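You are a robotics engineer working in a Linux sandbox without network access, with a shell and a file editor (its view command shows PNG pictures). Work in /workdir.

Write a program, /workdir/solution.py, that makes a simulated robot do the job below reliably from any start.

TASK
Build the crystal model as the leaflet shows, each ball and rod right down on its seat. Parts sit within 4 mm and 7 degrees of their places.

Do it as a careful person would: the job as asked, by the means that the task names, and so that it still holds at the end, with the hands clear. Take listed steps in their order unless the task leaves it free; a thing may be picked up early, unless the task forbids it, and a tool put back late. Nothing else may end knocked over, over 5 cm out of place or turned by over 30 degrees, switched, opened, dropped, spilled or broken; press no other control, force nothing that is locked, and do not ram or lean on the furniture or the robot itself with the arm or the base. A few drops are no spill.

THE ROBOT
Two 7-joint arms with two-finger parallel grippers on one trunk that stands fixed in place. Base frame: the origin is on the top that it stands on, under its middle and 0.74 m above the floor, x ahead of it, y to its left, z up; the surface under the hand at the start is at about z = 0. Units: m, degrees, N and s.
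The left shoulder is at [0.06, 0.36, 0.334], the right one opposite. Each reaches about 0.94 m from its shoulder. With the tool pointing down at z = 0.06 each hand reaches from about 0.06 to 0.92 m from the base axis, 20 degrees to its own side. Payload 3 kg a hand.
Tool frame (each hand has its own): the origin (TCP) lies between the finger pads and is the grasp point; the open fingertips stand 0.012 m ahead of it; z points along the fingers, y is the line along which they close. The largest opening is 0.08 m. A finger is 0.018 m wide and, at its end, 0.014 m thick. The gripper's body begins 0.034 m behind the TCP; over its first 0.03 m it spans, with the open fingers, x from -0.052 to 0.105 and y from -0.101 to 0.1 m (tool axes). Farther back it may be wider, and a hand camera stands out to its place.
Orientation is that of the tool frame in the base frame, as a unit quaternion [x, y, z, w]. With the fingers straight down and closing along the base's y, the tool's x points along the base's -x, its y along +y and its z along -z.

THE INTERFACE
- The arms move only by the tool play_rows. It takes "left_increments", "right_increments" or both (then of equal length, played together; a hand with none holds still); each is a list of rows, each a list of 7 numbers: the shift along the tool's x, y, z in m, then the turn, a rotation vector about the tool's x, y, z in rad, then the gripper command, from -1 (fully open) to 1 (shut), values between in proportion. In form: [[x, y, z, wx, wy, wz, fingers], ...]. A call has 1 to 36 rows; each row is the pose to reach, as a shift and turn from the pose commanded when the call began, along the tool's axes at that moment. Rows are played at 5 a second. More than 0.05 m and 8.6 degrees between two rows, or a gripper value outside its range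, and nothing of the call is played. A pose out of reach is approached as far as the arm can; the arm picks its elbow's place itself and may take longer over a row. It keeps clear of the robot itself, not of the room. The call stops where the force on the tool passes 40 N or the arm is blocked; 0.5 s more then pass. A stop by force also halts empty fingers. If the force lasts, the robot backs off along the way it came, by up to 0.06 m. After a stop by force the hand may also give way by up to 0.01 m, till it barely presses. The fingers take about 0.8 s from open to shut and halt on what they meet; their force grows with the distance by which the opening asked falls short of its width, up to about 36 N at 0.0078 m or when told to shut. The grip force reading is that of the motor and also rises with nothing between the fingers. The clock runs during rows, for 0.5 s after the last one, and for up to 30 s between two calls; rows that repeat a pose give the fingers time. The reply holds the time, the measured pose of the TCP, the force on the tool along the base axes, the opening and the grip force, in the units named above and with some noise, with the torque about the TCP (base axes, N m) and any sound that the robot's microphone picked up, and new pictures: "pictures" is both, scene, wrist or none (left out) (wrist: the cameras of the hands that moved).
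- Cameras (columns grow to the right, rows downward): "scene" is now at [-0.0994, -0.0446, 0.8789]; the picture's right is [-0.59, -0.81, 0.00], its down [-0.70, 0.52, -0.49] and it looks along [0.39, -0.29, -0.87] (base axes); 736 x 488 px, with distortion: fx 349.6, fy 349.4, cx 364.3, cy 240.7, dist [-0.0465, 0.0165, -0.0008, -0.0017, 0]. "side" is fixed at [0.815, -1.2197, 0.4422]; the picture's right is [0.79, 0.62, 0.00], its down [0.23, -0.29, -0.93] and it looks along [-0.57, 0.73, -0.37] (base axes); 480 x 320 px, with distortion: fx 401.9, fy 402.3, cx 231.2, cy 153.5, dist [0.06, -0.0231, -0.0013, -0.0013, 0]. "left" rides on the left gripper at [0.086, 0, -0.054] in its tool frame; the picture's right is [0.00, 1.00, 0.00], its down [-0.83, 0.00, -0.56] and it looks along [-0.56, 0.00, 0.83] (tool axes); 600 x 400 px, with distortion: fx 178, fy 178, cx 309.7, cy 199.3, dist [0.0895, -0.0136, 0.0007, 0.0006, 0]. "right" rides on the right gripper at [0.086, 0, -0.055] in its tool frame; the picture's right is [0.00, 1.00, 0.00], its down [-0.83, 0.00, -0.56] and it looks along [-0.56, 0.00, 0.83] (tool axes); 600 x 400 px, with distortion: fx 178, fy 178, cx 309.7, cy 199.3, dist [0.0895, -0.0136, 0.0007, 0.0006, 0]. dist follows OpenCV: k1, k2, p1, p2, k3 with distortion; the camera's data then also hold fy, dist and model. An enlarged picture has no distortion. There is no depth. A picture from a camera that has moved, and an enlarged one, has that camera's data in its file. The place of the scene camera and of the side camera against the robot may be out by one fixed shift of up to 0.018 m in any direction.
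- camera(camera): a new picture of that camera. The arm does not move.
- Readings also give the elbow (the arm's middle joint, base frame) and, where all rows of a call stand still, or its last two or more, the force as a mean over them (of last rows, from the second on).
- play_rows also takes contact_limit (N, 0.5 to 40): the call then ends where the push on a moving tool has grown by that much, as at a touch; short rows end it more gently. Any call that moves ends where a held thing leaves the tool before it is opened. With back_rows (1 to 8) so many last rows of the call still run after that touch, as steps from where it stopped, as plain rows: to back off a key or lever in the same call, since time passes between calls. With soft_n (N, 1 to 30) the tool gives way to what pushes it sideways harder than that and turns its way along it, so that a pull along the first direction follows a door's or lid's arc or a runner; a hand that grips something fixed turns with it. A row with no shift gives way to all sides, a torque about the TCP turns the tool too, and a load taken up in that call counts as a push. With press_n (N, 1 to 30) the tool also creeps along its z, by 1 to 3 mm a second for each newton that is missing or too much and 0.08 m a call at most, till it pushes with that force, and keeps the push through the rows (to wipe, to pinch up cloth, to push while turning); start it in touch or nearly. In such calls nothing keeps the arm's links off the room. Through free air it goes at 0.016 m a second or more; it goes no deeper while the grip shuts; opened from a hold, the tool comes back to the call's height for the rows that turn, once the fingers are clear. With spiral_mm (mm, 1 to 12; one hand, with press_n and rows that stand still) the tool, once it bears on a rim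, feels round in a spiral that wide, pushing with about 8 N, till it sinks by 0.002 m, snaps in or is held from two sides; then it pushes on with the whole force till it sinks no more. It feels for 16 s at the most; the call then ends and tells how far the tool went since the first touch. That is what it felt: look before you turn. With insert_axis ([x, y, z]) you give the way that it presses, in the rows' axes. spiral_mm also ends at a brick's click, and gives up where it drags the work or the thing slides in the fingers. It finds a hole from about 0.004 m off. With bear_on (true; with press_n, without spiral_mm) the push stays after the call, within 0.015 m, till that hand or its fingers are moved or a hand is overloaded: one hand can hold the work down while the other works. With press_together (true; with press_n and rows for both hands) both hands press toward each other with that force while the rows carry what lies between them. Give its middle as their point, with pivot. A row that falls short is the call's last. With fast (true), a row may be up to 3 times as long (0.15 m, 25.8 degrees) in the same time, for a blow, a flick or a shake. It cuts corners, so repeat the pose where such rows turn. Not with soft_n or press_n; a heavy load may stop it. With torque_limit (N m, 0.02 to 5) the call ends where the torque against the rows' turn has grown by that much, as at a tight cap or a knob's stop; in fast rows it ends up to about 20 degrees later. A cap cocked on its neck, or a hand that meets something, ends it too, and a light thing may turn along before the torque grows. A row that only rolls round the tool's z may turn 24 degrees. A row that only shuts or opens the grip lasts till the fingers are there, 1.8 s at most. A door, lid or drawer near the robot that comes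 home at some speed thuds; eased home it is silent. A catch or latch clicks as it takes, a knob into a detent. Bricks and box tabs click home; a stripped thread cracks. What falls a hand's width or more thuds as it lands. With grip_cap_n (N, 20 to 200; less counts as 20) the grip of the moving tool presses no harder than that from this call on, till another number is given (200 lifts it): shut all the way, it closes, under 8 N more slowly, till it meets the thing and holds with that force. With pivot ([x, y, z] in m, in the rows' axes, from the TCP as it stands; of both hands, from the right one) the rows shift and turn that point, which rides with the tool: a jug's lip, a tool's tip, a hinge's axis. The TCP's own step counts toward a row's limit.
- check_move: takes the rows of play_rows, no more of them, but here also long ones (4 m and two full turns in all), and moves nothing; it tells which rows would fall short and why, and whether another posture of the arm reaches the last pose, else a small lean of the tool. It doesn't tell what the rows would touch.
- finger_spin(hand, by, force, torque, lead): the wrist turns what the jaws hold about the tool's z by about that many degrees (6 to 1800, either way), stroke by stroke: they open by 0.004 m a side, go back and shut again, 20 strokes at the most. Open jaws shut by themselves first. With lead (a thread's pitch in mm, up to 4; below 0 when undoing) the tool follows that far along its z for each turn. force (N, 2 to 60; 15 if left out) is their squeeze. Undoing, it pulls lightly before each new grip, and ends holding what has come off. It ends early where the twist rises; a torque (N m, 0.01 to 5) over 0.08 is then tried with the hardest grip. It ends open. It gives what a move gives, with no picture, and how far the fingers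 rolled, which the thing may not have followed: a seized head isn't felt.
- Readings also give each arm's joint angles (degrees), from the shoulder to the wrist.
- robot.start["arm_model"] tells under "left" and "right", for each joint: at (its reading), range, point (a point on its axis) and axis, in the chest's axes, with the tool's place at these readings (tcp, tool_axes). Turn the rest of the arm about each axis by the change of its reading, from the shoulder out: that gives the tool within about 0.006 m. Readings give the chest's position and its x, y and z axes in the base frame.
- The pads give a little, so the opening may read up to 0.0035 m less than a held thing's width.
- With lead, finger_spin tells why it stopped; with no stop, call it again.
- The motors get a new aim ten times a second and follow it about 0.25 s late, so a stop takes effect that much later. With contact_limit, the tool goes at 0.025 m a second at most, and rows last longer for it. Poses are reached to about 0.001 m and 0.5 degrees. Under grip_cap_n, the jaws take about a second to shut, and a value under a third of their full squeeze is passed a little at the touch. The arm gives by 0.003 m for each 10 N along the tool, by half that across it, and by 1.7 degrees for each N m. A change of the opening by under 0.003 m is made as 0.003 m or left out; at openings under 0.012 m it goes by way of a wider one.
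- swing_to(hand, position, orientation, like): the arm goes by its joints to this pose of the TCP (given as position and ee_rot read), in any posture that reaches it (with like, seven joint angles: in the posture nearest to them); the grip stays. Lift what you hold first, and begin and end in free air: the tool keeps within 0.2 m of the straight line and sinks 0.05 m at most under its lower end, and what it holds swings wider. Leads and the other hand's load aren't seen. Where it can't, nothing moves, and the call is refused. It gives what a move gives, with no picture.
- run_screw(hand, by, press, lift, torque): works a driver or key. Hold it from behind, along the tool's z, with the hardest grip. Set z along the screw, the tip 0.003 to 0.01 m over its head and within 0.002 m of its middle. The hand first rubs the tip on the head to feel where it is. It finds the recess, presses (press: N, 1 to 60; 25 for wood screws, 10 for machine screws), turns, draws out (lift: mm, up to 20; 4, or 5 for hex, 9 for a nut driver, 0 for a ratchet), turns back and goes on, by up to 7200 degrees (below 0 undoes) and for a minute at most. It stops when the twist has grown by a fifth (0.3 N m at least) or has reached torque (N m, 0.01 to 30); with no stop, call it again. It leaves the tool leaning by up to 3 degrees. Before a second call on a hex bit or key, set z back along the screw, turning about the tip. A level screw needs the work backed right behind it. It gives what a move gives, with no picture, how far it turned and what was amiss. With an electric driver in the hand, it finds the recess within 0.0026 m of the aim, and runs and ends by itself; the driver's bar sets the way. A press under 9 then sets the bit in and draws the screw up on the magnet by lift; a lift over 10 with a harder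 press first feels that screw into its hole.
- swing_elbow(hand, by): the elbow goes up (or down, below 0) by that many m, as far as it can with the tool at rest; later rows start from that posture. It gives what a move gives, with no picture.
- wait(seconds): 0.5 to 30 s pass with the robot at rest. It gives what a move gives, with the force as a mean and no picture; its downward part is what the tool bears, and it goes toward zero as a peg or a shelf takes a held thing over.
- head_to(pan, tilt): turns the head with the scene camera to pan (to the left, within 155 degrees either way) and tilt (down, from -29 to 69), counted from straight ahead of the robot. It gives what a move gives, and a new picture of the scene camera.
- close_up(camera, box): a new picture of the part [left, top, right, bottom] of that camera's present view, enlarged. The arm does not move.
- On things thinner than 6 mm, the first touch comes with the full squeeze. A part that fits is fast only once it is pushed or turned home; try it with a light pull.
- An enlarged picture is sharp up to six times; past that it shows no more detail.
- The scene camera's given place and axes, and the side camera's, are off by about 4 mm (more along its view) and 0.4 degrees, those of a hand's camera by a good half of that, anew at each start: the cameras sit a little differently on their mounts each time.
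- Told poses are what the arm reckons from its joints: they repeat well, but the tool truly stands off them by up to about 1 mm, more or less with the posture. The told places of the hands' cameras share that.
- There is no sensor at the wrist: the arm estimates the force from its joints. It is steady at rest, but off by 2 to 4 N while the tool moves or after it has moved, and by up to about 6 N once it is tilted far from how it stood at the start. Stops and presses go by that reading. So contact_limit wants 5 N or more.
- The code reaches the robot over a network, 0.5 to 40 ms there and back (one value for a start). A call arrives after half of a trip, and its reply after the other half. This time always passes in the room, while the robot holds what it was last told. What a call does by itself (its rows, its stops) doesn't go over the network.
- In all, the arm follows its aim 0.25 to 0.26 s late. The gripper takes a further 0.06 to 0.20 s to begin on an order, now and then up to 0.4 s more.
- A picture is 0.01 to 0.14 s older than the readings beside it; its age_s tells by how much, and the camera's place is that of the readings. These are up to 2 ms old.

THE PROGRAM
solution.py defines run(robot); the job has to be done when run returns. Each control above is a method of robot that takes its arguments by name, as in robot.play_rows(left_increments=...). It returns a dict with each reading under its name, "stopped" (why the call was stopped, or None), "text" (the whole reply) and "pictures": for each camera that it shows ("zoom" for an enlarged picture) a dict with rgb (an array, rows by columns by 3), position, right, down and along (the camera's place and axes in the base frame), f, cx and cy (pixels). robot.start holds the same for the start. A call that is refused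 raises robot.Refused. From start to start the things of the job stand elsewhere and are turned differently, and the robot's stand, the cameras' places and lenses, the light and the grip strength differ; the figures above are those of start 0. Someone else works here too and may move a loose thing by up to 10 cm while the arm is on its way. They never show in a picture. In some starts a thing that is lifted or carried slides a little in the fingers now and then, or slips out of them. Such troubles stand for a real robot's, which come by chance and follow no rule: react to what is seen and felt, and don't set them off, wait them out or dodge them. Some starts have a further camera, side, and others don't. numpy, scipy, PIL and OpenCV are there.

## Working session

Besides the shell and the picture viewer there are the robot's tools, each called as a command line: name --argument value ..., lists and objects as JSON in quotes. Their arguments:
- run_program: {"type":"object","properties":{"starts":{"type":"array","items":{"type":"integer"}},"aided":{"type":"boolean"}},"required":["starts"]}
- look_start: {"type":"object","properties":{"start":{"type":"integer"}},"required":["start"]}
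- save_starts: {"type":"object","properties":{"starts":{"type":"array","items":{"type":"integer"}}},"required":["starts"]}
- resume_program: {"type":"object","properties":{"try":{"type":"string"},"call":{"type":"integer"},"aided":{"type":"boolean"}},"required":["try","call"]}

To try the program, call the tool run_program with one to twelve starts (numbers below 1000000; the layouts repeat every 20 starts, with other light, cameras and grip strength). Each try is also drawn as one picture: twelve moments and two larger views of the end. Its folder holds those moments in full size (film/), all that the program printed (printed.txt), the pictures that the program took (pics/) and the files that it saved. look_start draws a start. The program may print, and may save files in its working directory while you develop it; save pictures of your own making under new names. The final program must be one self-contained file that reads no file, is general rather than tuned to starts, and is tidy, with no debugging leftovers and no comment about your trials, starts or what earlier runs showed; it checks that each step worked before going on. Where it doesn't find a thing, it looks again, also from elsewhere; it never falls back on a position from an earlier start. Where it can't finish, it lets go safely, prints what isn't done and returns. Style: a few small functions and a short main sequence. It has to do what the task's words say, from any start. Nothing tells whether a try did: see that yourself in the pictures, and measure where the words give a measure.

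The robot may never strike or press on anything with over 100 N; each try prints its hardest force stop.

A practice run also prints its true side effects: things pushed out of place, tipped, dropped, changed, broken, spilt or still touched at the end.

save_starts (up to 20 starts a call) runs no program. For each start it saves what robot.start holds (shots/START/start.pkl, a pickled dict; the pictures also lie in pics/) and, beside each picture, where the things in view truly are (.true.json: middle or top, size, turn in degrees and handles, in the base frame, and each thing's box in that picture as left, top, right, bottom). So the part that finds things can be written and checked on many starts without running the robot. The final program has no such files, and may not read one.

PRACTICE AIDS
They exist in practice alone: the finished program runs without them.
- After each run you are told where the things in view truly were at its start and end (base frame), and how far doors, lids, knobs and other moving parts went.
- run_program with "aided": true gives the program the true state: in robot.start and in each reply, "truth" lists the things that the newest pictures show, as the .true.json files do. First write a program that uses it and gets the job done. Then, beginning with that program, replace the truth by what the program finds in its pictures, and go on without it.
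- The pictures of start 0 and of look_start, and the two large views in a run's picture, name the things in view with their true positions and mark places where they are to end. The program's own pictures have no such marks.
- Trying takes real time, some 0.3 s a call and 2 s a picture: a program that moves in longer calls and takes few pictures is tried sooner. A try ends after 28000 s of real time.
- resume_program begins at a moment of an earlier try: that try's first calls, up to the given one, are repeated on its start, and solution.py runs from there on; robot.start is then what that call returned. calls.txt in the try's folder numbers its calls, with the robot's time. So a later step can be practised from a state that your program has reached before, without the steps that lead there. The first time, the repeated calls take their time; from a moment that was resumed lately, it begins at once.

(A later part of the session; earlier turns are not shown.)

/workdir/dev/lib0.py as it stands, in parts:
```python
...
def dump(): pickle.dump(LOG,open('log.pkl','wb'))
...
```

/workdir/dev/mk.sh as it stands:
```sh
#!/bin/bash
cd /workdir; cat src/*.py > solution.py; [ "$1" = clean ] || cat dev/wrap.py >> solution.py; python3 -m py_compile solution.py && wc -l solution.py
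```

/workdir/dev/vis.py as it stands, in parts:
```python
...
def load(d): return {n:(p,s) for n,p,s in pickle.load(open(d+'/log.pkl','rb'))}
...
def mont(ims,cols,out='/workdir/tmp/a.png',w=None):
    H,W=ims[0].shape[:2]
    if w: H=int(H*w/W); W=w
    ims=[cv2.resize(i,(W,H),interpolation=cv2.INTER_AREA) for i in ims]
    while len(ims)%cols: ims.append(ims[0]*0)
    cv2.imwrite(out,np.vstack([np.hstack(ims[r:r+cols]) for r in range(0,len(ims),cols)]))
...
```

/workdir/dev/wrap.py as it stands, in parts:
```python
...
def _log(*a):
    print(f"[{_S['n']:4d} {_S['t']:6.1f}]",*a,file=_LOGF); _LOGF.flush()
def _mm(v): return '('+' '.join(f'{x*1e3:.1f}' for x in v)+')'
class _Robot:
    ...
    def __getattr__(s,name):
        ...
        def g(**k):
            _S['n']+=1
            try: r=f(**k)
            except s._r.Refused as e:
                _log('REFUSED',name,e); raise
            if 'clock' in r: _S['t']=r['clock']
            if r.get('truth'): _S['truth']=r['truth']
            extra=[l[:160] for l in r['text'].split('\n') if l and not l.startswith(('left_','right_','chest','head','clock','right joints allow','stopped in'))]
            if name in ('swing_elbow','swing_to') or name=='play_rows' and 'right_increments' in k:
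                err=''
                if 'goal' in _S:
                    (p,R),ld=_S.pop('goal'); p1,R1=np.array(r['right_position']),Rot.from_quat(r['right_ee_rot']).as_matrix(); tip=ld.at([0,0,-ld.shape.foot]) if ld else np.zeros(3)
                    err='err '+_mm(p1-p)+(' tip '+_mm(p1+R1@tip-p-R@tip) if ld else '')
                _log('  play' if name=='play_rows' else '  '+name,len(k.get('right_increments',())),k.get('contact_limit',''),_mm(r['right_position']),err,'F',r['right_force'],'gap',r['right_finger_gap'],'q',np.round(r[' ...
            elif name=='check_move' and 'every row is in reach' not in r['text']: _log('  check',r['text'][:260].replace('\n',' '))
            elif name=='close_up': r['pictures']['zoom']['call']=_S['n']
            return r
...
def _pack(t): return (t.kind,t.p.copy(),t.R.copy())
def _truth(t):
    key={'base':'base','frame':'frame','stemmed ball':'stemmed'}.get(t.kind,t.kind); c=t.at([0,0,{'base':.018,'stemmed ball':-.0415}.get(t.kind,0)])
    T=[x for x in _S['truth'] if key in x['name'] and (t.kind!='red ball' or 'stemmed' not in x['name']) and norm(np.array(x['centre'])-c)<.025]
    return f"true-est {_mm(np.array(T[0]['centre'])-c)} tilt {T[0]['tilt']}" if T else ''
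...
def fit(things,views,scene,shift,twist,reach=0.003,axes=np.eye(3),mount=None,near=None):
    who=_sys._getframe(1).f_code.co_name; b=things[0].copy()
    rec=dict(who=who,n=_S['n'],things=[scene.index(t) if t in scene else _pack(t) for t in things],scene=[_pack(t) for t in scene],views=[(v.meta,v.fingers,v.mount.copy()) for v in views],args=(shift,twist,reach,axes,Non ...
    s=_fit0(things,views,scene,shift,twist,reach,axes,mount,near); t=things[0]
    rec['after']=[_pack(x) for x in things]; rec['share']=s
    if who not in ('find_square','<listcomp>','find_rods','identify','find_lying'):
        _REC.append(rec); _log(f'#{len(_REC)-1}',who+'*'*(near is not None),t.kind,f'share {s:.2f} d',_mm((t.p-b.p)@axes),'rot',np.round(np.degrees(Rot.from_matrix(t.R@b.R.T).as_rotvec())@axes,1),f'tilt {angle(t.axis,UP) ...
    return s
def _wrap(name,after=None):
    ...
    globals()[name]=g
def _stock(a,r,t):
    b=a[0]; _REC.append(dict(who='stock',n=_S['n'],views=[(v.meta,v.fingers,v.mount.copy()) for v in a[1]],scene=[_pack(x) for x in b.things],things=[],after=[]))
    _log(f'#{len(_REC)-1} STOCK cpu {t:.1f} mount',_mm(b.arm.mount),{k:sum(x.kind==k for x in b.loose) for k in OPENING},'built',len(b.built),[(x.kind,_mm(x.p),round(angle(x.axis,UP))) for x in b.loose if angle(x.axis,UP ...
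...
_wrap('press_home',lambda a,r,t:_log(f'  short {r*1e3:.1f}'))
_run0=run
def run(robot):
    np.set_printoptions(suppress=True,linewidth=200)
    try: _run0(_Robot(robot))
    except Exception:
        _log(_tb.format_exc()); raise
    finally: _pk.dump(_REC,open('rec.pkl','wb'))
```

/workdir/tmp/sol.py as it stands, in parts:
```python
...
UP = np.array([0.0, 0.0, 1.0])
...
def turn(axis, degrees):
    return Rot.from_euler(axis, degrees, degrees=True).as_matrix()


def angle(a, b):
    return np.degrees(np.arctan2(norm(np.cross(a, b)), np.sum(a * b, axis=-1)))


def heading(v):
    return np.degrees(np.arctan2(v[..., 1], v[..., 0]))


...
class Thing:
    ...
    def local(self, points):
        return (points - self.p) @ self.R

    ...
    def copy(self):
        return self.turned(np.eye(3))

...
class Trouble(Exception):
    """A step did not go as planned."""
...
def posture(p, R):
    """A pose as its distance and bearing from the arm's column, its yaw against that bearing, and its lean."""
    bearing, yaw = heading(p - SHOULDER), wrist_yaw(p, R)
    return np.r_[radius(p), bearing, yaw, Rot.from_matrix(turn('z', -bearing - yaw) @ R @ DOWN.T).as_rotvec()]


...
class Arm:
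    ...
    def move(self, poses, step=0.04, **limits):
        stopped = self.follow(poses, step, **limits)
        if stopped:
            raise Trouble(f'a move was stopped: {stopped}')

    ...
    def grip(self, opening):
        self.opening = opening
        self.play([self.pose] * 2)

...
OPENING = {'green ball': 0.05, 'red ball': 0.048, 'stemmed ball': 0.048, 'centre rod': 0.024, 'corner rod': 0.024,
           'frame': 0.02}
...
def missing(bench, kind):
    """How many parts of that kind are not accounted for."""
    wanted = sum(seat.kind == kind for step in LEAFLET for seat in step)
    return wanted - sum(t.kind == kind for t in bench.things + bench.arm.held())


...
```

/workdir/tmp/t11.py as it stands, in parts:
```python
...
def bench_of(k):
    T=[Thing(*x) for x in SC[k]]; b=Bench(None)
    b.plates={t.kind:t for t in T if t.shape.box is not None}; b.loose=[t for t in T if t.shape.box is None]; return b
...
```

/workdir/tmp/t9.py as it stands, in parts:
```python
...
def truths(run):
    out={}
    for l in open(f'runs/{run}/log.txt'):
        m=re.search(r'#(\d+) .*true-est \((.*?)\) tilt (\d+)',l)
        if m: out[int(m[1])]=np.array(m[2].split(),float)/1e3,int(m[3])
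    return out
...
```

```bash
cd /workdir; python3 - <<'E'
import sys; sys.path.insert(0,'tmp')
from t11 import *
for k in (16,12,15,9):
    b=bench_of(k); print(k,len(b.loose),{n:sum(t.kind==n for t in b.loose) for n in OPENING})
    T=b.plates['tray']
    for t in b.loose:
        if t.kind=='green ball' and k==16 or angle(t.axis,UP)>2: print('  ',t.kind,t.p,T.local(t.p),round(angle(t.axis,UP)))
E
python3 - <<'E'
import sys; sys.path.insert(0,'/workdir/dev')
from vis import *
L=load('/workdir/sv/16'); mont([L[n][0]['rgb'][...,::-1].copy() for n in ('s0','s1','s2','o0','o1','w1')],3)
E
```

```text
16 19 {'green ball': 7, 'red ball': 2, 'stemmed ball': 4, 'centre rod': 1, 'corner rod': 4, 'frame': 1}
   green ball [ 0.4627 -0.7307  0.0256] [0.1138 0.0542 0.0252] 0
   green ball [ 0.4639 -0.6769  0.0248] [0.114  0.1081 0.0244] 0
   green ball [ 0.4077 -0.7299  0.0245] [0.0588 0.054  0.024 ] 0
   green ball [ 0.407  -0.784   0.0254] [ 0.0592 -0.0001  0.025 ] 0
   green ball [ 0.387  -0.6598  0.0257] [0.0368 0.1237 0.0253] 0
   green ball [ 0.4608 -0.8389  0.025 ] [ 0.114  -0.0539  0.0246] 0
   green ball [ 0.405  -0.8918  0.0252] [ 0.0592 -0.1079  0.0248] 0
   stemmed ball [ 0.3766 -0.0199  0.0168] [0.0142 0.7633 0.0164] 81
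12 20 {'green ball': 8, 'red ball': 2, 'stemmed ball': 4, 'centre rod': 1, 'corner rod': 4, 'frame': 1}
   green ball [ 0.3432 -0.6112  0.0195] [0.0302 0.1673 0.0187] 61
   stemmed ball [ 0.3684 -0.1287  0.0441] [0.0618 0.6494 0.0433] 66
15 20 {'green ball': 8, 'red ball': 2, 'stemmed ball': 4, 'centre rod': 1, 'corner rod': 4, 'frame': 1}
9 20 {'green ball': 8, 'red ball': 2, 'stemmed ball': 4, 'centre rod': 1, 'corner rod': 4, 'frame': 1}
```

View /workdir/tmp/a.png

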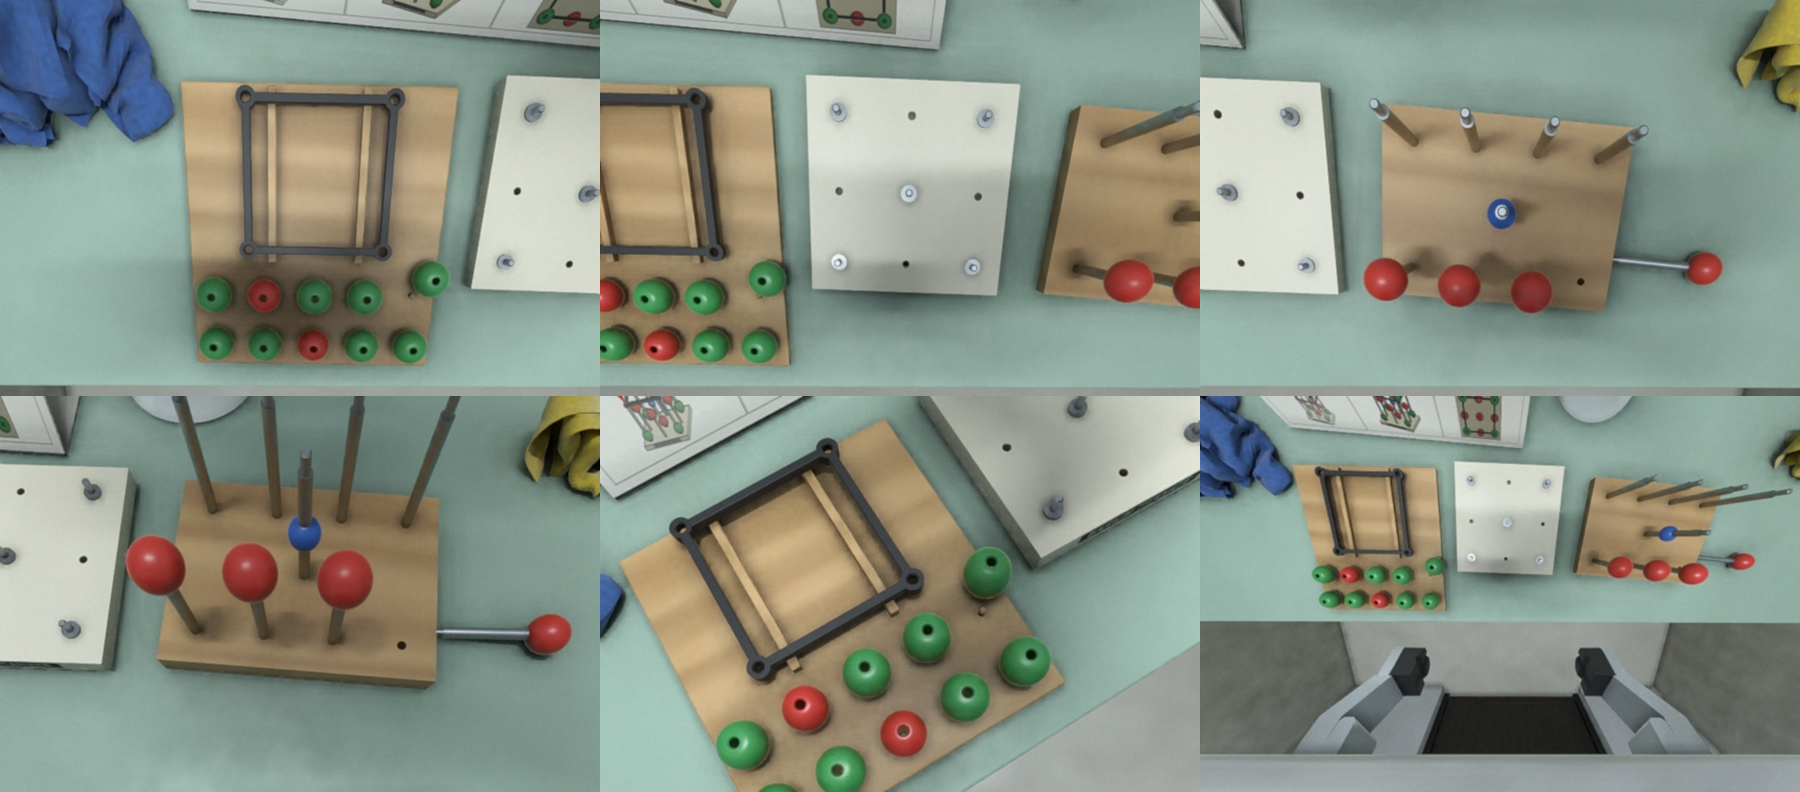

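```bash
cd /workdir; python3 - <<'E'
s=open('dev/wrap.py').read()
s=s.replace("""    if who not in ('find_square','<listcomp>','find_rods','identify','find_lying'):""",
"""    if who=='match': who='spot_load' if _sys._getframe(2).f_code.co_name=='spot_load' else ''; rec['who']=who
    if who in ('calibrate','spot_load','spot_part','spot_seat','put'):""")
a=s.index('def _stock'); b=s.index('_run0=run')
s=s[:a]+'''def _keep(who,views,things):
    _REC.append(dict(who=who,n=_S['n'],views=[(v.meta,v.fingers,v.mount.copy()) for v in views],scene=[_pack(x) for x in things],things=[],after=[])); return f'#{len(_REC)-1}'
def _desc(x): return f'{x.kind} {_mm(x.p)} tilt {angle(x.axis,UP):.0f} head {heading(x.axis):.0f} {_truth(x)}'
def _stock(a,r,t):
    b=a[0]; _log(_keep('stock',a[1],b.things),f'STOCK cpu {t:.1f} mount',_mm(b.arm.mount),'missing',{k:missing(b,k) for k in OPENING if missing(b,k)},'built',len(b.built),[_desc(x) for x in b.loose if angle(x.axis,UP)>2])
_wrap('take_stock',_stock)
_id0=identify
def identify(ball,views,scene):
    r=_id0(ball,views,scene)
    if _sys._getframe(1).f_code.co_name=='second_look': _log(_keep('second',views,scene+[r]*bool(r)),'SECOND',r and _desc(r))
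    return r
_wrap('find_shafts',lambda a,r,t:_log(_keep('shafts',a[0],a[1]+[x for _,x in r[:1]]),f'SHAFTS cpu {t:.1f}',[f'{s:.2f} '+_desc(x)[11:] for s,x in r[:4]]))
_wrap('slips',lambda a,r,t:_log(_keep('slips',a[2],a[0].things+[a[1]]),'SEARCH',a[1].kind))
import json as _js
_START=_os.getcwd().rsplit('start',1)[-1]; _SAB=_js.load(open('/workdir/dev/sab.json')).get(_START,[]); _CNT={}
def _took(a,r,t):
    b=a[0]; arm=b.arm; k=arm.load.kind; _CNT[k]=_CNT.get(k,0)+1; ax=arm.load.axis
    _log(f'TOOK {k} cpu {t:.1f} posture',np.round(posture(*arm.pose),2),'load',_mm(arm.load.p),f'tilt {np.degrees(np.arctan2(ax[0],-ax[2])):.0f} roll {np.degrees(np.arcsin(ax[1])):.0f}')
    for kind,n,d,tilt in _SAB:
        if kind==k and n==_CNT[k]:
            p,R=arm.pose; arm.move([(p+np.array(d),R@turn('y',tilt))],0.01); arm.load=None; arm.grip(OPENING[k]); _log('SABOTAGE',k); raise Trouble('practice drop')
_wrap('take',_took)
_wrap('put',lambda a,r,t:_log(f'PUT {a[1].kind} {len(a[0].built)} cpu {t:.1f} posture',np.round(posture(*a[0].arm.pose),2)))
_wrap('press_home',lambda a,r,t:_log(f'  short {r*1e3:.1f}'))
for _n in ('carry','survey'): _wrap(_n)
'''+s[b:]
s=s.replace("    finally: _pk.dump(_REC,open('rec.pkl','wb'))","    finally: _log(f'END cpu {_tm.process_time():.0f}'); _pk.dump(_REC,open('rec.pkl','wb'))")
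open('dev/wrap.py','w').write(s)
E
echo '{}' > dev/sab.json
cat > dev/sum.py <<'E'
# compact summary of runs: sum.py NNN [starts]
import sys,glob,re
for d in sorted(glob.glob(f'/workdir/runs/{sys.argv[1]}_start*'),key=lambda d:int(d.rsplit('start')[-1])):
    if sys.argv[2:] and d.rsplit('start')[-1] not in sys.argv[2:]: continue
    out=[];sh=[]
    for l in open(d+'/log.txt'):
        h,l=l[:13],l[14:].strip()
        if l.startswith('short'): sh.append(l.split()[1])
        elif l.startswith('PUT'):
            k=l.split()[1][:2]; out.append(k+('('+','.join(sh)+')' if len(sh)>1 or float(sh[0])>2.5 else '')); sh=[]
        elif 'STOCK' in l:
            m=l.split('missing')[1]
            out.append('|S' if m.startswith(' {} ') and m.endswith('[]') else '\n   '+l.split()[0]+' S'+m+'\n  ')
        elif 'SEARCH' in l: out.append('?'+l.split()[0])
        elif l.startswith('swing_to'): out.append('~')
        elif re.search('TROUBLE|SECOND|SHAFTS|SABOTAGE|REFUSED|Error|END',l): out.append('\n   '+h+' '+('('+','.join(sh)+') ' if sh else '')+l[:260]+'\n  '); sh=[]
    print(d.split('/')[-1],re.sub(r'\n\s*\n','\n',' '.join(out)).rstrip())
E
dev/mk.sh
```

```text
1411 solution.py
```

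run_program --starts '[6,11,7]' --aided true

```text
start 6: the program crashed; ended at 3 s after 1 calls; force stops 0; side effects: none; picture: runs/015_start6/film.png
truly, at the start (base frame, m): crystal model base middle [0.326, -0.485, 0.018], turned -82.0 degrees; green ball middle [0.424, -0.874, 0.025], turned 94.0 degrees; green ball middle [0.42, -0.82, 0.025], turned 94.0 degrees; green ball middle [0.413, -0.713, 0.025], turned 94.0 degrees; green ball middle [0.41, -0.659, 0.025], turned 94.0 degrees; green ball middle [0.369, -0.878, 0.025], turned 94.0 degrees; green ball middle [0.362, -0.77, 0.025], turned 94.0 degrees; green ball middle [0.359, -0.716, 0.025], turned 94.0 degrees; green ball middle [0.355, -0.662, 0.025], turned 94.0 degrees; red ball middle [0.417, -0.766, 0.025], turned 94.0 degrees; red ball middle [0.365, -0.824, 0.025], turned 94.0 degrees; square frame middle [0.244, -0.777, 0.021], turned 94.0 degrees; stemmed red ball middle [0.385, -0.32, 0.073], turned 90.0 degrees; corner rod middle [0.265, -0.32, 0.075], turned 90.0 degrees; stemmed red ball middle [0.385, -0.26, 0.073], turned 90.0 degrees; corner rod middle [0.265, -0.26, 0.075], turned 90.0 degrees
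truly, at the end (base frame, m): crystal model base middle [0.326, -0.485, 0.018], turned -82.0 degrees; green ball middle [0.424, -0.874, 0.025], turned 94.0 degrees; green ball middle [0.42, -0.82, 0.025], turned 94.0 degrees; green ball middle [0.413, -0.713, 0.025], turned 94.0 degrees; green ball middle [0.41, -0.659, 0.025], turned 94.0 degrees; green ball middle [0.369, -0.878, 0.025], turned 94.0 degrees; green ball middle [0.362, -0.77, 0.025], turned 94.0 degrees; green ball middle [0.359, -0.716, 0.025], turned 94.0 degrees; green ball middle [0.355, -0.662, 0.025], turned 94.0 degrees; red ball middle [0.417, -0.766, 0.025], turned 94.0 degrees; red ball middle [0.365, -0.824, 0.025], turned 94.0 degrees; square frame middle [0.244, -0.777, 0.021], turned 94.0 degrees; stemmed red ball middle [0.385, -0.32, 0.073], turned 90.0 degrees; corner rod middle [0.265, -0.32, 0.075], turned 90.0 degrees; stemmed red ball middle [0.385, -0.26, 0.073], turned 90.0 degrees; corner rod middle [0.265, -0.26, 0.075], turned 90.0 degrees
Traceback (most recent call last):
  File "solution.py", line 1408, in run
    try: _run0(_Robot(robot))
         ~~~~~^^^^^^^^^^^^^^^
  File "solution.py", line 1307, in run
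    survey(bench, attempt)
    ~~~~~~^^^^^^^^^^^^^^^^
  File "solution.py", line 1374, in g
    try: r=f(*a,**k)
           ~^^^^^^^^
  File "solution.py", line 1071, in survey
    views = overview(bench, attempt)
  File "solution.py", line 992, in overview
    views = [bench.arm.picture(box) for _ in visit(bench, spots, 0.45) for box in ((170, 0, 430, 173), (170, 75, 430, 248))]
                                             ~~~~~^^^^^^^^^^^^^^^^^^^^
  File "solution.py", line 982, in visit
    way = bench.route((np.r_[spot, z] - R @ arm.eye.p, R))
  File "solution.py", line 972, in route
    return route(self.arm.pose, goal, max(self.arm.opening, self.arm.gap), self.things, self.arm.load)
  File "solution.py", line 939, in route
    if clearance(*map(np.array, zip(*across)), gap, things, load).min() > 0.028:
       ~~~~~~~~~^^^^^^^^^^^^^^^^^^^^^^^^^^^^^^^^^^^^^^^^^^^^^^^^^
  File "solution.py", line 837, in clearance
    boxes, spheres = hand_boxes(gap), np.vstack([t.beads() for t in things])
                                      ~~~~~~~~~^^^^^^^^^^^^^^^^^^^^^^^^^^^^^
ValueError: need at least one array to concatenate

start 11: the program crashed; ended at 3 s after 1 calls; force stops 0; side effects: none; picture: runs/015_start11/film.png
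truly, at the start (base frame, m): crystal model base middle [0.313, -0.564, 0.018], turned 89.0 degrees; green ball middle [0.461, -0.936, 0.025], turned 89.0 degrees; green ball middle [0.462, -0.882, 0.025], turned 89.0 degrees; green ball middle [0.464, -0.774, 0.025], turned 89.0 degrees; green ball middle [0.465, -0.72, 0.025], turned 89.0 degrees; green ball middle [0.406, -0.935, 0.025], turned 89.0 degrees; green ball middle [0.408, -0.827, 0.025], turned 89.0 degrees; green ball middle [0.409, -0.773, 0.025], turned 89.0 degrees; green ball middle [0.41, -0.719, 0.025], turned 89.0 degrees; red ball middle [0.463, -0.828, 0.025], turned 89.0 degrees; red ball middle [0.407, -0.881, 0.025], turned 89.0 degrees; square frame middle [0.29, -0.825, 0.021], turned 89.0 degrees; stemmed red ball middle [0.435, -0.368, 0.073], turned 91.0 degrees; corner rod middle [0.315, -0.37, 0.075], turned 91.0 degrees; stemmed red ball middle [0.434, -0.308, 0.073], turned 91.0 degrees; corner rod middle [0.314, -0.31, 0.075], turned 91.0 degrees
truly, at the end (base frame, m): crystal model base middle [0.313, -0.564, 0.018], turned 89.0 degrees; green ball middle [0.461, -0.936, 0.025], turned 89.0 degrees; green ball middle [0.462, -0.882, 0.025], turned 89.0 degrees; green ball middle [0.464, -0.774, 0.025], turned 89.0 degrees; green ball middle [0.465, -0.72, 0.025], turned 89.0 degrees; green ball middle [0.406, -0.935, 0.025], turned 89.0 degrees; green ball middle [0.408, -0.827, 0.025], turned 89.0 degrees; green ball middle [0.409, -0.773, 0.025], turned 89.0 degrees; green ball middle [0.41, -0.719, 0.025], turned 89.0 degrees; red ball middle [0.463, -0.828, 0.025], turned 89.0 degrees; red ball middle [0.407, -0.881, 0.025], turned 89.0 degrees; square frame middle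 [0.29, -0.825, 0.021], turned 89.0 degrees; stemmed red ball middle [0.435, -0.368, 0.073], turned 91.0 degrees; corner rod middle [0.315, -0.37, 0.075], turned 91.0 degrees; stemmed red ball middle [0.434, -0.308, 0.073], turned 91.0 degrees; corner rod middle [0.314, -0.31, 0.075], turned 91.0 degrees
Traceback (most recent call last):
  File "solution.py", line 1408, in run
    try: _run0(_Robot(robot))
         ~~~~~^^^^^^^^^^^^^^^
  File "solution.py", line 1307, in run
    survey(bench, attempt)
    ~~~~~~^^^^^^^^^^^^^^^^
  File "solution.py", line 1374, in g
    try: r=f(*a,**k)
           ~^^^^^^^^
  File "solution.py", line 1071, in survey
    views = overview(bench, attempt)
  File "solution.py", line 992, in overview
    views = [bench.arm.picture(box) for _ in visit(bench, spots, 0.45) for box in ((170, 0, 430, 173), (170, 75, 430, 248))]
                                             ~~~~~^^^^^^^^^^^^^^^^^^^^
  File "solution.py", line 982, in visit
    way = bench.route((np.r_[spot, z] - R @ arm.eye.p, R))
  File "solution.py", line 972, in route
    return route(self.arm.pose, goal, max(self.arm.opening, self.arm.gap), self.things, self.arm.load)
  File "solution.py", line 939, in route
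    if clearance(*map(np.array, zip(*across)), gap, things, load).min() > 0.028:
       ~~~~~~~~~^^^^^^^^^^^^^^^^^^^^^^^^^^^^^^^^^^^^^^^^^^^^^^^^^
  File "solution.py", line 837, in clearance
    boxes, spheres = hand_boxes(gap), np.vstack([t.beads() for t in things])
                                      ~~~~~~~~~^^^^^^^^^^^^^^^^^^^^^^^^^^^^^
ValueError: need at least one array to concatenate

start 7: the program crashed; ended at 3 s after 1 calls; force stops 0; side effects: none; picture: runs/015_start7/film.png
truly, at the start (base frame, m): crystal model base middle [0.317, -0.527, 0.018], turned 177.0 degrees; green ball middle [0.496, -0.934, 0.025], turned 89.0 degrees; green ball middle [0.497, -0.88, 0.025], turned 89.0 degrees; green ball middle [0.5, -0.772, 0.025], turned 89.0 degrees; green ball middle [0.501, -0.718, 0.025], turned 89.0 degrees; green ball middle [0.441, -0.933, 0.025], turned 89.0 degrees; green ball middle [0.444, -0.825, 0.025], turned 89.0 degrees; green ball middle [0.445, -0.771, 0.025], turned 89.0 degrees; green ball middle [0.446, -0.717, 0.025], turned 89.0 degrees; red ball middle [0.499, -0.826, 0.025], turned 89.0 degrees; red ball middle [0.442, -0.879, 0.025], turned 89.0 degrees; square frame middle [0.326, -0.822, 0.021], turned 89.0 degrees; stemmed red ball middle [0.435, -0.37, 0.073], turned 90.0 degrees; corner rod middle [0.315, -0.37, 0.075], turned 90.0 degrees; stemmed red ball middle [0.435, -0.31, 0.073], turned 90.0 degrees; corner rod middle [0.315, -0.31, 0.075], turned 90.0 degrees
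truly, at the end (base frame, m): crystal model base middle [0.317, -0.527, 0.018], turned 177.0 degrees; green ball middle [0.496, -0.934, 0.025], turned 89.0 degrees; green ball middle [0.497, -0.88, 0.025], turned 89.0 degrees; green ball middle [0.5, -0.772, 0.025], turned 89.0 degrees; green ball middle [0.501, -0.718, 0.025], turned 89.0 degrees; green ball middle [0.441, -0.933, 0.025], turned 89.0 degrees; green ball middle [0.444, -0.825, 0.025], turned 89.0 degrees; green ball middle [0.445, -0.771, 0.025], turned 89.0 degrees; green ball middle [0.446, -0.717, 0.025], turned 89.0 degrees; red ball middle [0.499, -0.826, 0.025], turned 89.0 degrees; red ball middle [0.442, -0.879, 0.025], turned 89.0 degrees; square frame middle [0.326, -0.822, 0.021], turned 89.0 degrees; stemmed red ball middle [0.435, -0.37, 0.073], turned 90.0 degrees; corner rod middle [0.315, -0.37, 0.075], turned 90.0 degrees; stemmed red ball middle [0.435, -0.31, 0.073], turned 90.0 degrees; corner rod middle [0.315, -0.31, 0.075], turned 90.0 degrees
Traceback (most recent call last):
  File "solution.py", line 1408, in run
    try: _run0(_Robot(robot))
         ~~~~~^^^^^^^^^^^^^^^
  File "solution.py", line 1307, in run
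    survey(bench, attempt)
    ~~~~~~^^^^^^^^^^^^^^^^
  File "solution.py", line 1374, in g
    try: r=f(*a,**k)
           ~^^^^^^^^
  File "solution.py", line 1071, in survey
    views = overview(bench, attempt)
  File "solution.py", line 992, in overview
    views = [bench.arm.picture(box) for _ in visit(bench, spots, 0.45) for box in ((170, 0, 430, 173), (170, 75, 430, 248))]
                                             ~~~~~^^^^^^^^^^^^^^^^^^^^
  File "solution.py", line 982, in visit
    way = bench.route((np.r_[spot, z] - R @ arm.eye.p, R))
  File "solution.py", line 972, in route
    return route(self.arm.pose, goal, max(self.arm.opening, self.arm.gap), self.things, self.arm.load)
  File "solution.py", line 939, in route
    if clearance(*map(np.array, zip(*across)), gap, things, load).min() > 0.028:
       ~~~~~~~~~^^^^^^^^^^^^^^^^^^^^^^^^^^^^^^^^^^^^^^^^^^^^^^^^^
  File "solution.py", line 837, in clearance
    boxes, spheres = hand_boxes(gap), np.vstack([t.beads() for t in things])
                                      ~~~~~~~~~^^^^^^^^^^^^^^^^^^^^^^^^^^^^^
ValueError: need at least one array to concatenate
```

```bash
cd /workdir; ls; wc -l src/*; cat dev/mk.sh; cat dev/wrap.py; cat dev/sum.py
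```

```text
__pycache__
dev
pics
runs
shots
solution.py
src
start0
sv
tmp
  249 src/a_shapes.py
  191 src/b_vision.py
  229 src/c_find.py
  157 src/d_arm.py
  115 src/e_plan.py
  375 src/f_job.py
 1316 total
#!/bin/bash
cd /workdir; cat src/*.py > solution.py; [ "$1" = clean ] || cat dev/wrap.py >> solution.py; python3 -m py_compile solution.py && wc -l solution.py


# ================= development wrapper =================
import pickle as _pk, time as _tm, sys as _sys, os as _os, traceback as _tb
_LOGF=open('log.txt','w'); _REC=[]; _S={'n':0,'t':0,'truth':[],'fit':0}
def _log(*a):
    print(f"[{_S['n']:4d} {_S['t']:6.1f}]",*a,file=_LOGF); _LOGF.flush()
def _mm(v): return '('+' '.join(f'{x*1e3:.1f}' for x in v)+')'
class _Robot:
    def __init__(s,r): s._r=r; s.start=r.start; s.Refused=r.Refused
    def __getattr__(s,name):
        f=getattr(s._r,name)
        def g(**k):
            _S['n']+=1
            try: r=f(**k)
            except s._r.Refused as e:
                _log('REFUSED',name,e); raise
            if 'clock' in r: _S['t']=r['clock']
            if r.get('truth'): _S['truth']=r['truth']
            extra=[l[:160] for l in r['text'].split('\n') if l and not l.startswith(('left_','right_','chest','head','clock','right joints allow','stopped in'))]
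            if name in ('swing_elbow','swing_to') or name=='play_rows' and 'right_increments' in k:
                err=''
                if 'goal' in _S:
                    (p,R),ld=_S.pop('goal'); p1,R1=np.array(r['right_position']),Rot.from_quat(r['right_ee_rot']).as_matrix(); tip=ld.at([0,0,-ld.shape.foot]) if ld else np.zeros(3)
                    err='err '+_mm(p1-p)+(' tip '+_mm(p1+R1@tip-p-R@tip) if ld else '')
                _log('  play' if name=='play_rows' else '  '+name,len(k.get('right_increments',())),k.get('contact_limit',''),_mm(r['right_position']),err,'F',r['right_force'],'gap',r['right_finger_gap'],'q',np.round(r['right_joint angles']).astype(int),'elb',np.round(r['right_elbow'],2),(r['stopped'] or '')[:70],extra or '')
            elif name=='check_move' and 'every row is in reach' not in r['text']: _log('  check',r['text'][:260].replace('\n',' '))
            elif name=='close_up': r['pictures']['zoom']['call']=_S['n']
            return r
        return g
_P0=Arm.play
def _play(s,poses,**k):
    _S['goal']=poses[-1],s.load; return _P0(s,poses,**k)
Arm.play=_play
_V0=View.__init__
def _vinit(s,picture,mount,fingers=()):
    _V0(s,picture,mount,fingers); s.meta={k:v for k,v in picture.items() if k!='rgb'}; s.mount=mount
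View.__init__=_vinit
def _pack(t): return (t.kind,t.p.copy(),t.R.copy())
def _truth(t):
    key={'base':'base','frame':'frame','stemmed ball':'stemmed'}.get(t.kind,t.kind); c=t.at([0,0,{'base':.018,'stemmed ball':-.0415}.get(t.kind,0)])
    T=[x for x in _S['truth'] if key in x['name'] and (t.kind!='red ball' or 'stemmed' not in x['name']) and norm(np.array(x['centre'])-c)<.025]
    return f"true-est {_mm(np.array(T[0]['centre'])-c)} tilt {T[0]['tilt']}" if T else ''
_fit0=fit
def fit(things,views,scene,shift,twist,reach=0.003,axes=np.eye(3),mount=None,near=None):
    who=_sys._getframe(1).f_code.co_name; b=things[0].copy()
    rec=dict(who=who,n=_S['n'],things=[scene.index(t) if t in scene else _pack(t) for t in things],scene=[_pack(t) for t in scene],views=[(v.meta,v.fingers,v.mount.copy()) for v in views],args=(shift,twist,reach,axes,None,near))
    s=_fit0(things,views,scene,shift,twist,reach,axes,mount,near); t=things[0]
    rec['after']=[_pack(x) for x in things]; rec['share']=s
    if who=='match': who='spot_load' if _sys._getframe(2).f_code.co_name=='spot_load' else ''; rec['who']=who
    if who in ('calibrate','spot_load','spot_part','spot_seat','put'):
        _REC.append(rec); _log(f'#{len(_REC)-1}',who+'*'*(near is not None),t.kind,f'share {s:.2f} d',_mm((t.p-b.p)@axes),'rot',np.round(np.degrees(Rot.from_matrix(t.R@b.R.T).as_rotvec())@axes,1),f'tilt {angle(t.axis,UP):.1f}',_truth(t))
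    return s
def _wrap(name,after=None):
    f=globals()[name]
    def g(*a,**k):
        t=_tm.process_time()
        try: r=f(*a,**k)
        except Trouble as e:
            _log('TROUBLE in',name,':',e); raise
        if after: after(a,r,_tm.process_time()-t)
        return r
    globals()[name]=g
def _keep(who,views,things):
    _REC.append(dict(who=who,n=_S['n'],views=[(v.meta,v.fingers,v.mount.copy()) for v in views],scene=[_pack(x) for x in things],things=[],after=[])); return f'#{len(_REC)-1}'
def _desc(x): return f'{x.kind} {_mm(x.p)} tilt {angle(x.axis,UP):.0f} head {heading(x.axis):.0f} {_truth(x)}'
def _stock(a,r,t):
    b=a[0]; _log(_keep('stock',a[1],b.things),f'STOCK cpu {t:.1f} mount',_mm(b.arm.mount),'missing',{k:missing(b,k) for k in OPENING if missing(b,k)},'built',len(b.built),[_desc(x) for x in b.loose if angle(x.axis,UP)>2])
_wrap('take_stock',_stock)
_id0=identify
def identify(ball,views,scene):
    r=_id0(ball,views,scene)
    if _sys._getframe(1).f_code.co_name=='second_look': _log(_keep('second',views,scene+[r]*bool(r)),'SECOND',r and _desc(r))
    return r
_wrap('find_shafts',lambda a,r,t:_log(_keep('shafts',a[0],a[1]+[x for _,x in r[:1]]),f'SHAFTS cpu {t:.1f}',[f'{s:.2f} '+_desc(x)[11:] for s,x in r[:4]]))
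_wrap('slips',lambda a,r,t:_log(_keep('slips',a[2],a[0].things+[a[1]]),'SEARCH',a[1].kind))
import json as _js
_START=_os.getcwd().rsplit('start',1)[-1]; _SAB=_js.load(open('/workdir/dev/sab.json')).get(_START,[]); _CNT={}
def _took(a,r,t):
    b=a[0]; arm=b.arm; k=arm.load.kind; _CNT[k]=_CNT.get(k,0)+1; ax=arm.load.axis
    _log(f'TOOK {k} cpu {t:.1f} posture',np.round(posture(*arm.pose),2),'load',_mm(arm.load.p),f'tilt {np.degrees(np.arctan2(ax[0],-ax[2])):.0f} roll {np.degrees(np.arcsin(ax[1])):.0f}')
    for kind,n,d,tilt in _SAB:
        if kind==k and n==_CNT[k]:
            p,R=arm.pose; arm.move([(p+np.array(d),R@turn('y',tilt))],0.01); arm.load=None; arm.grip(OPENING[k]); _log('SABOTAGE',k); raise Trouble('practice drop')
_wrap('take',_took)
_wrap('put',lambda a,r,t:_log(f'PUT {a[1].kind} {len(a[0].built)} cpu {t:.1f} posture',np.round(posture(*a[0].arm.pose),2)))
_wrap('press_home',lambda a,r,t:_log(f'  short {r*1e3:.1f}'))
for _n in ('carry','survey'): _wrap(_n)
_run0=run
def run(robot):
    np.set_printoptions(suppress=True,linewidth=200)
    try: _run0(_Robot(robot))
    except Exception:
        _log(_tb.format_exc()); raise
    finally: _log(f'END cpu {_tm.process_time():.0f}'); _pk.dump(_REC,open('rec.pkl','wb'))
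# compact summary of runs: sum.py NNN [starts]
import sys,glob,re
for d in sorted(glob.glob(f'/workdir/runs/{sys.argv[1]}_start*'),key=lambda d:int(d.rsplit('start')[-1])):
    if sys.argv[2:] and d.rsplit('start')[-1] not in sys.argv[2:]: continue
    out=[];sh=[]
    for l in open(d+'/log.txt'):
        h,l=l[:13],l[14:].strip()
        if l.startswith('short'): sh.append(l.split()[1])
        elif l.startswith('PUT'):
            k=l.split()[1][:2]; out.append(k+('('+','.join(sh)+')' if len(sh)>1 or float(sh[0])>2.5 else '')); sh=[]
        elif 'STOCK' in l:
            m=l.split('missing')[1]
            out.append('|S' if m.startswith(' {} ') and m.endswith('[]') else '\n   '+l.split()[0]+' S'+m+'\n  ')
        elif 'SEARCH' in l: out.append('?'+l.split()[0])
        elif l.startswith('swing_to'): out.append('~')
        elif re.search('TROUBLE|SECOND|SHAFTS|SABOTAGE|REFUSED|Error|END',l): out.append('\n   '+h+' '+('('+','.join(sh)+') ' if sh else '')+l[:260]+'\n  '); sh=[]
    print(d.split('/')[-1],re.sub(r'\n\s*\n','\n',' '.join(out)).rstrip())
```

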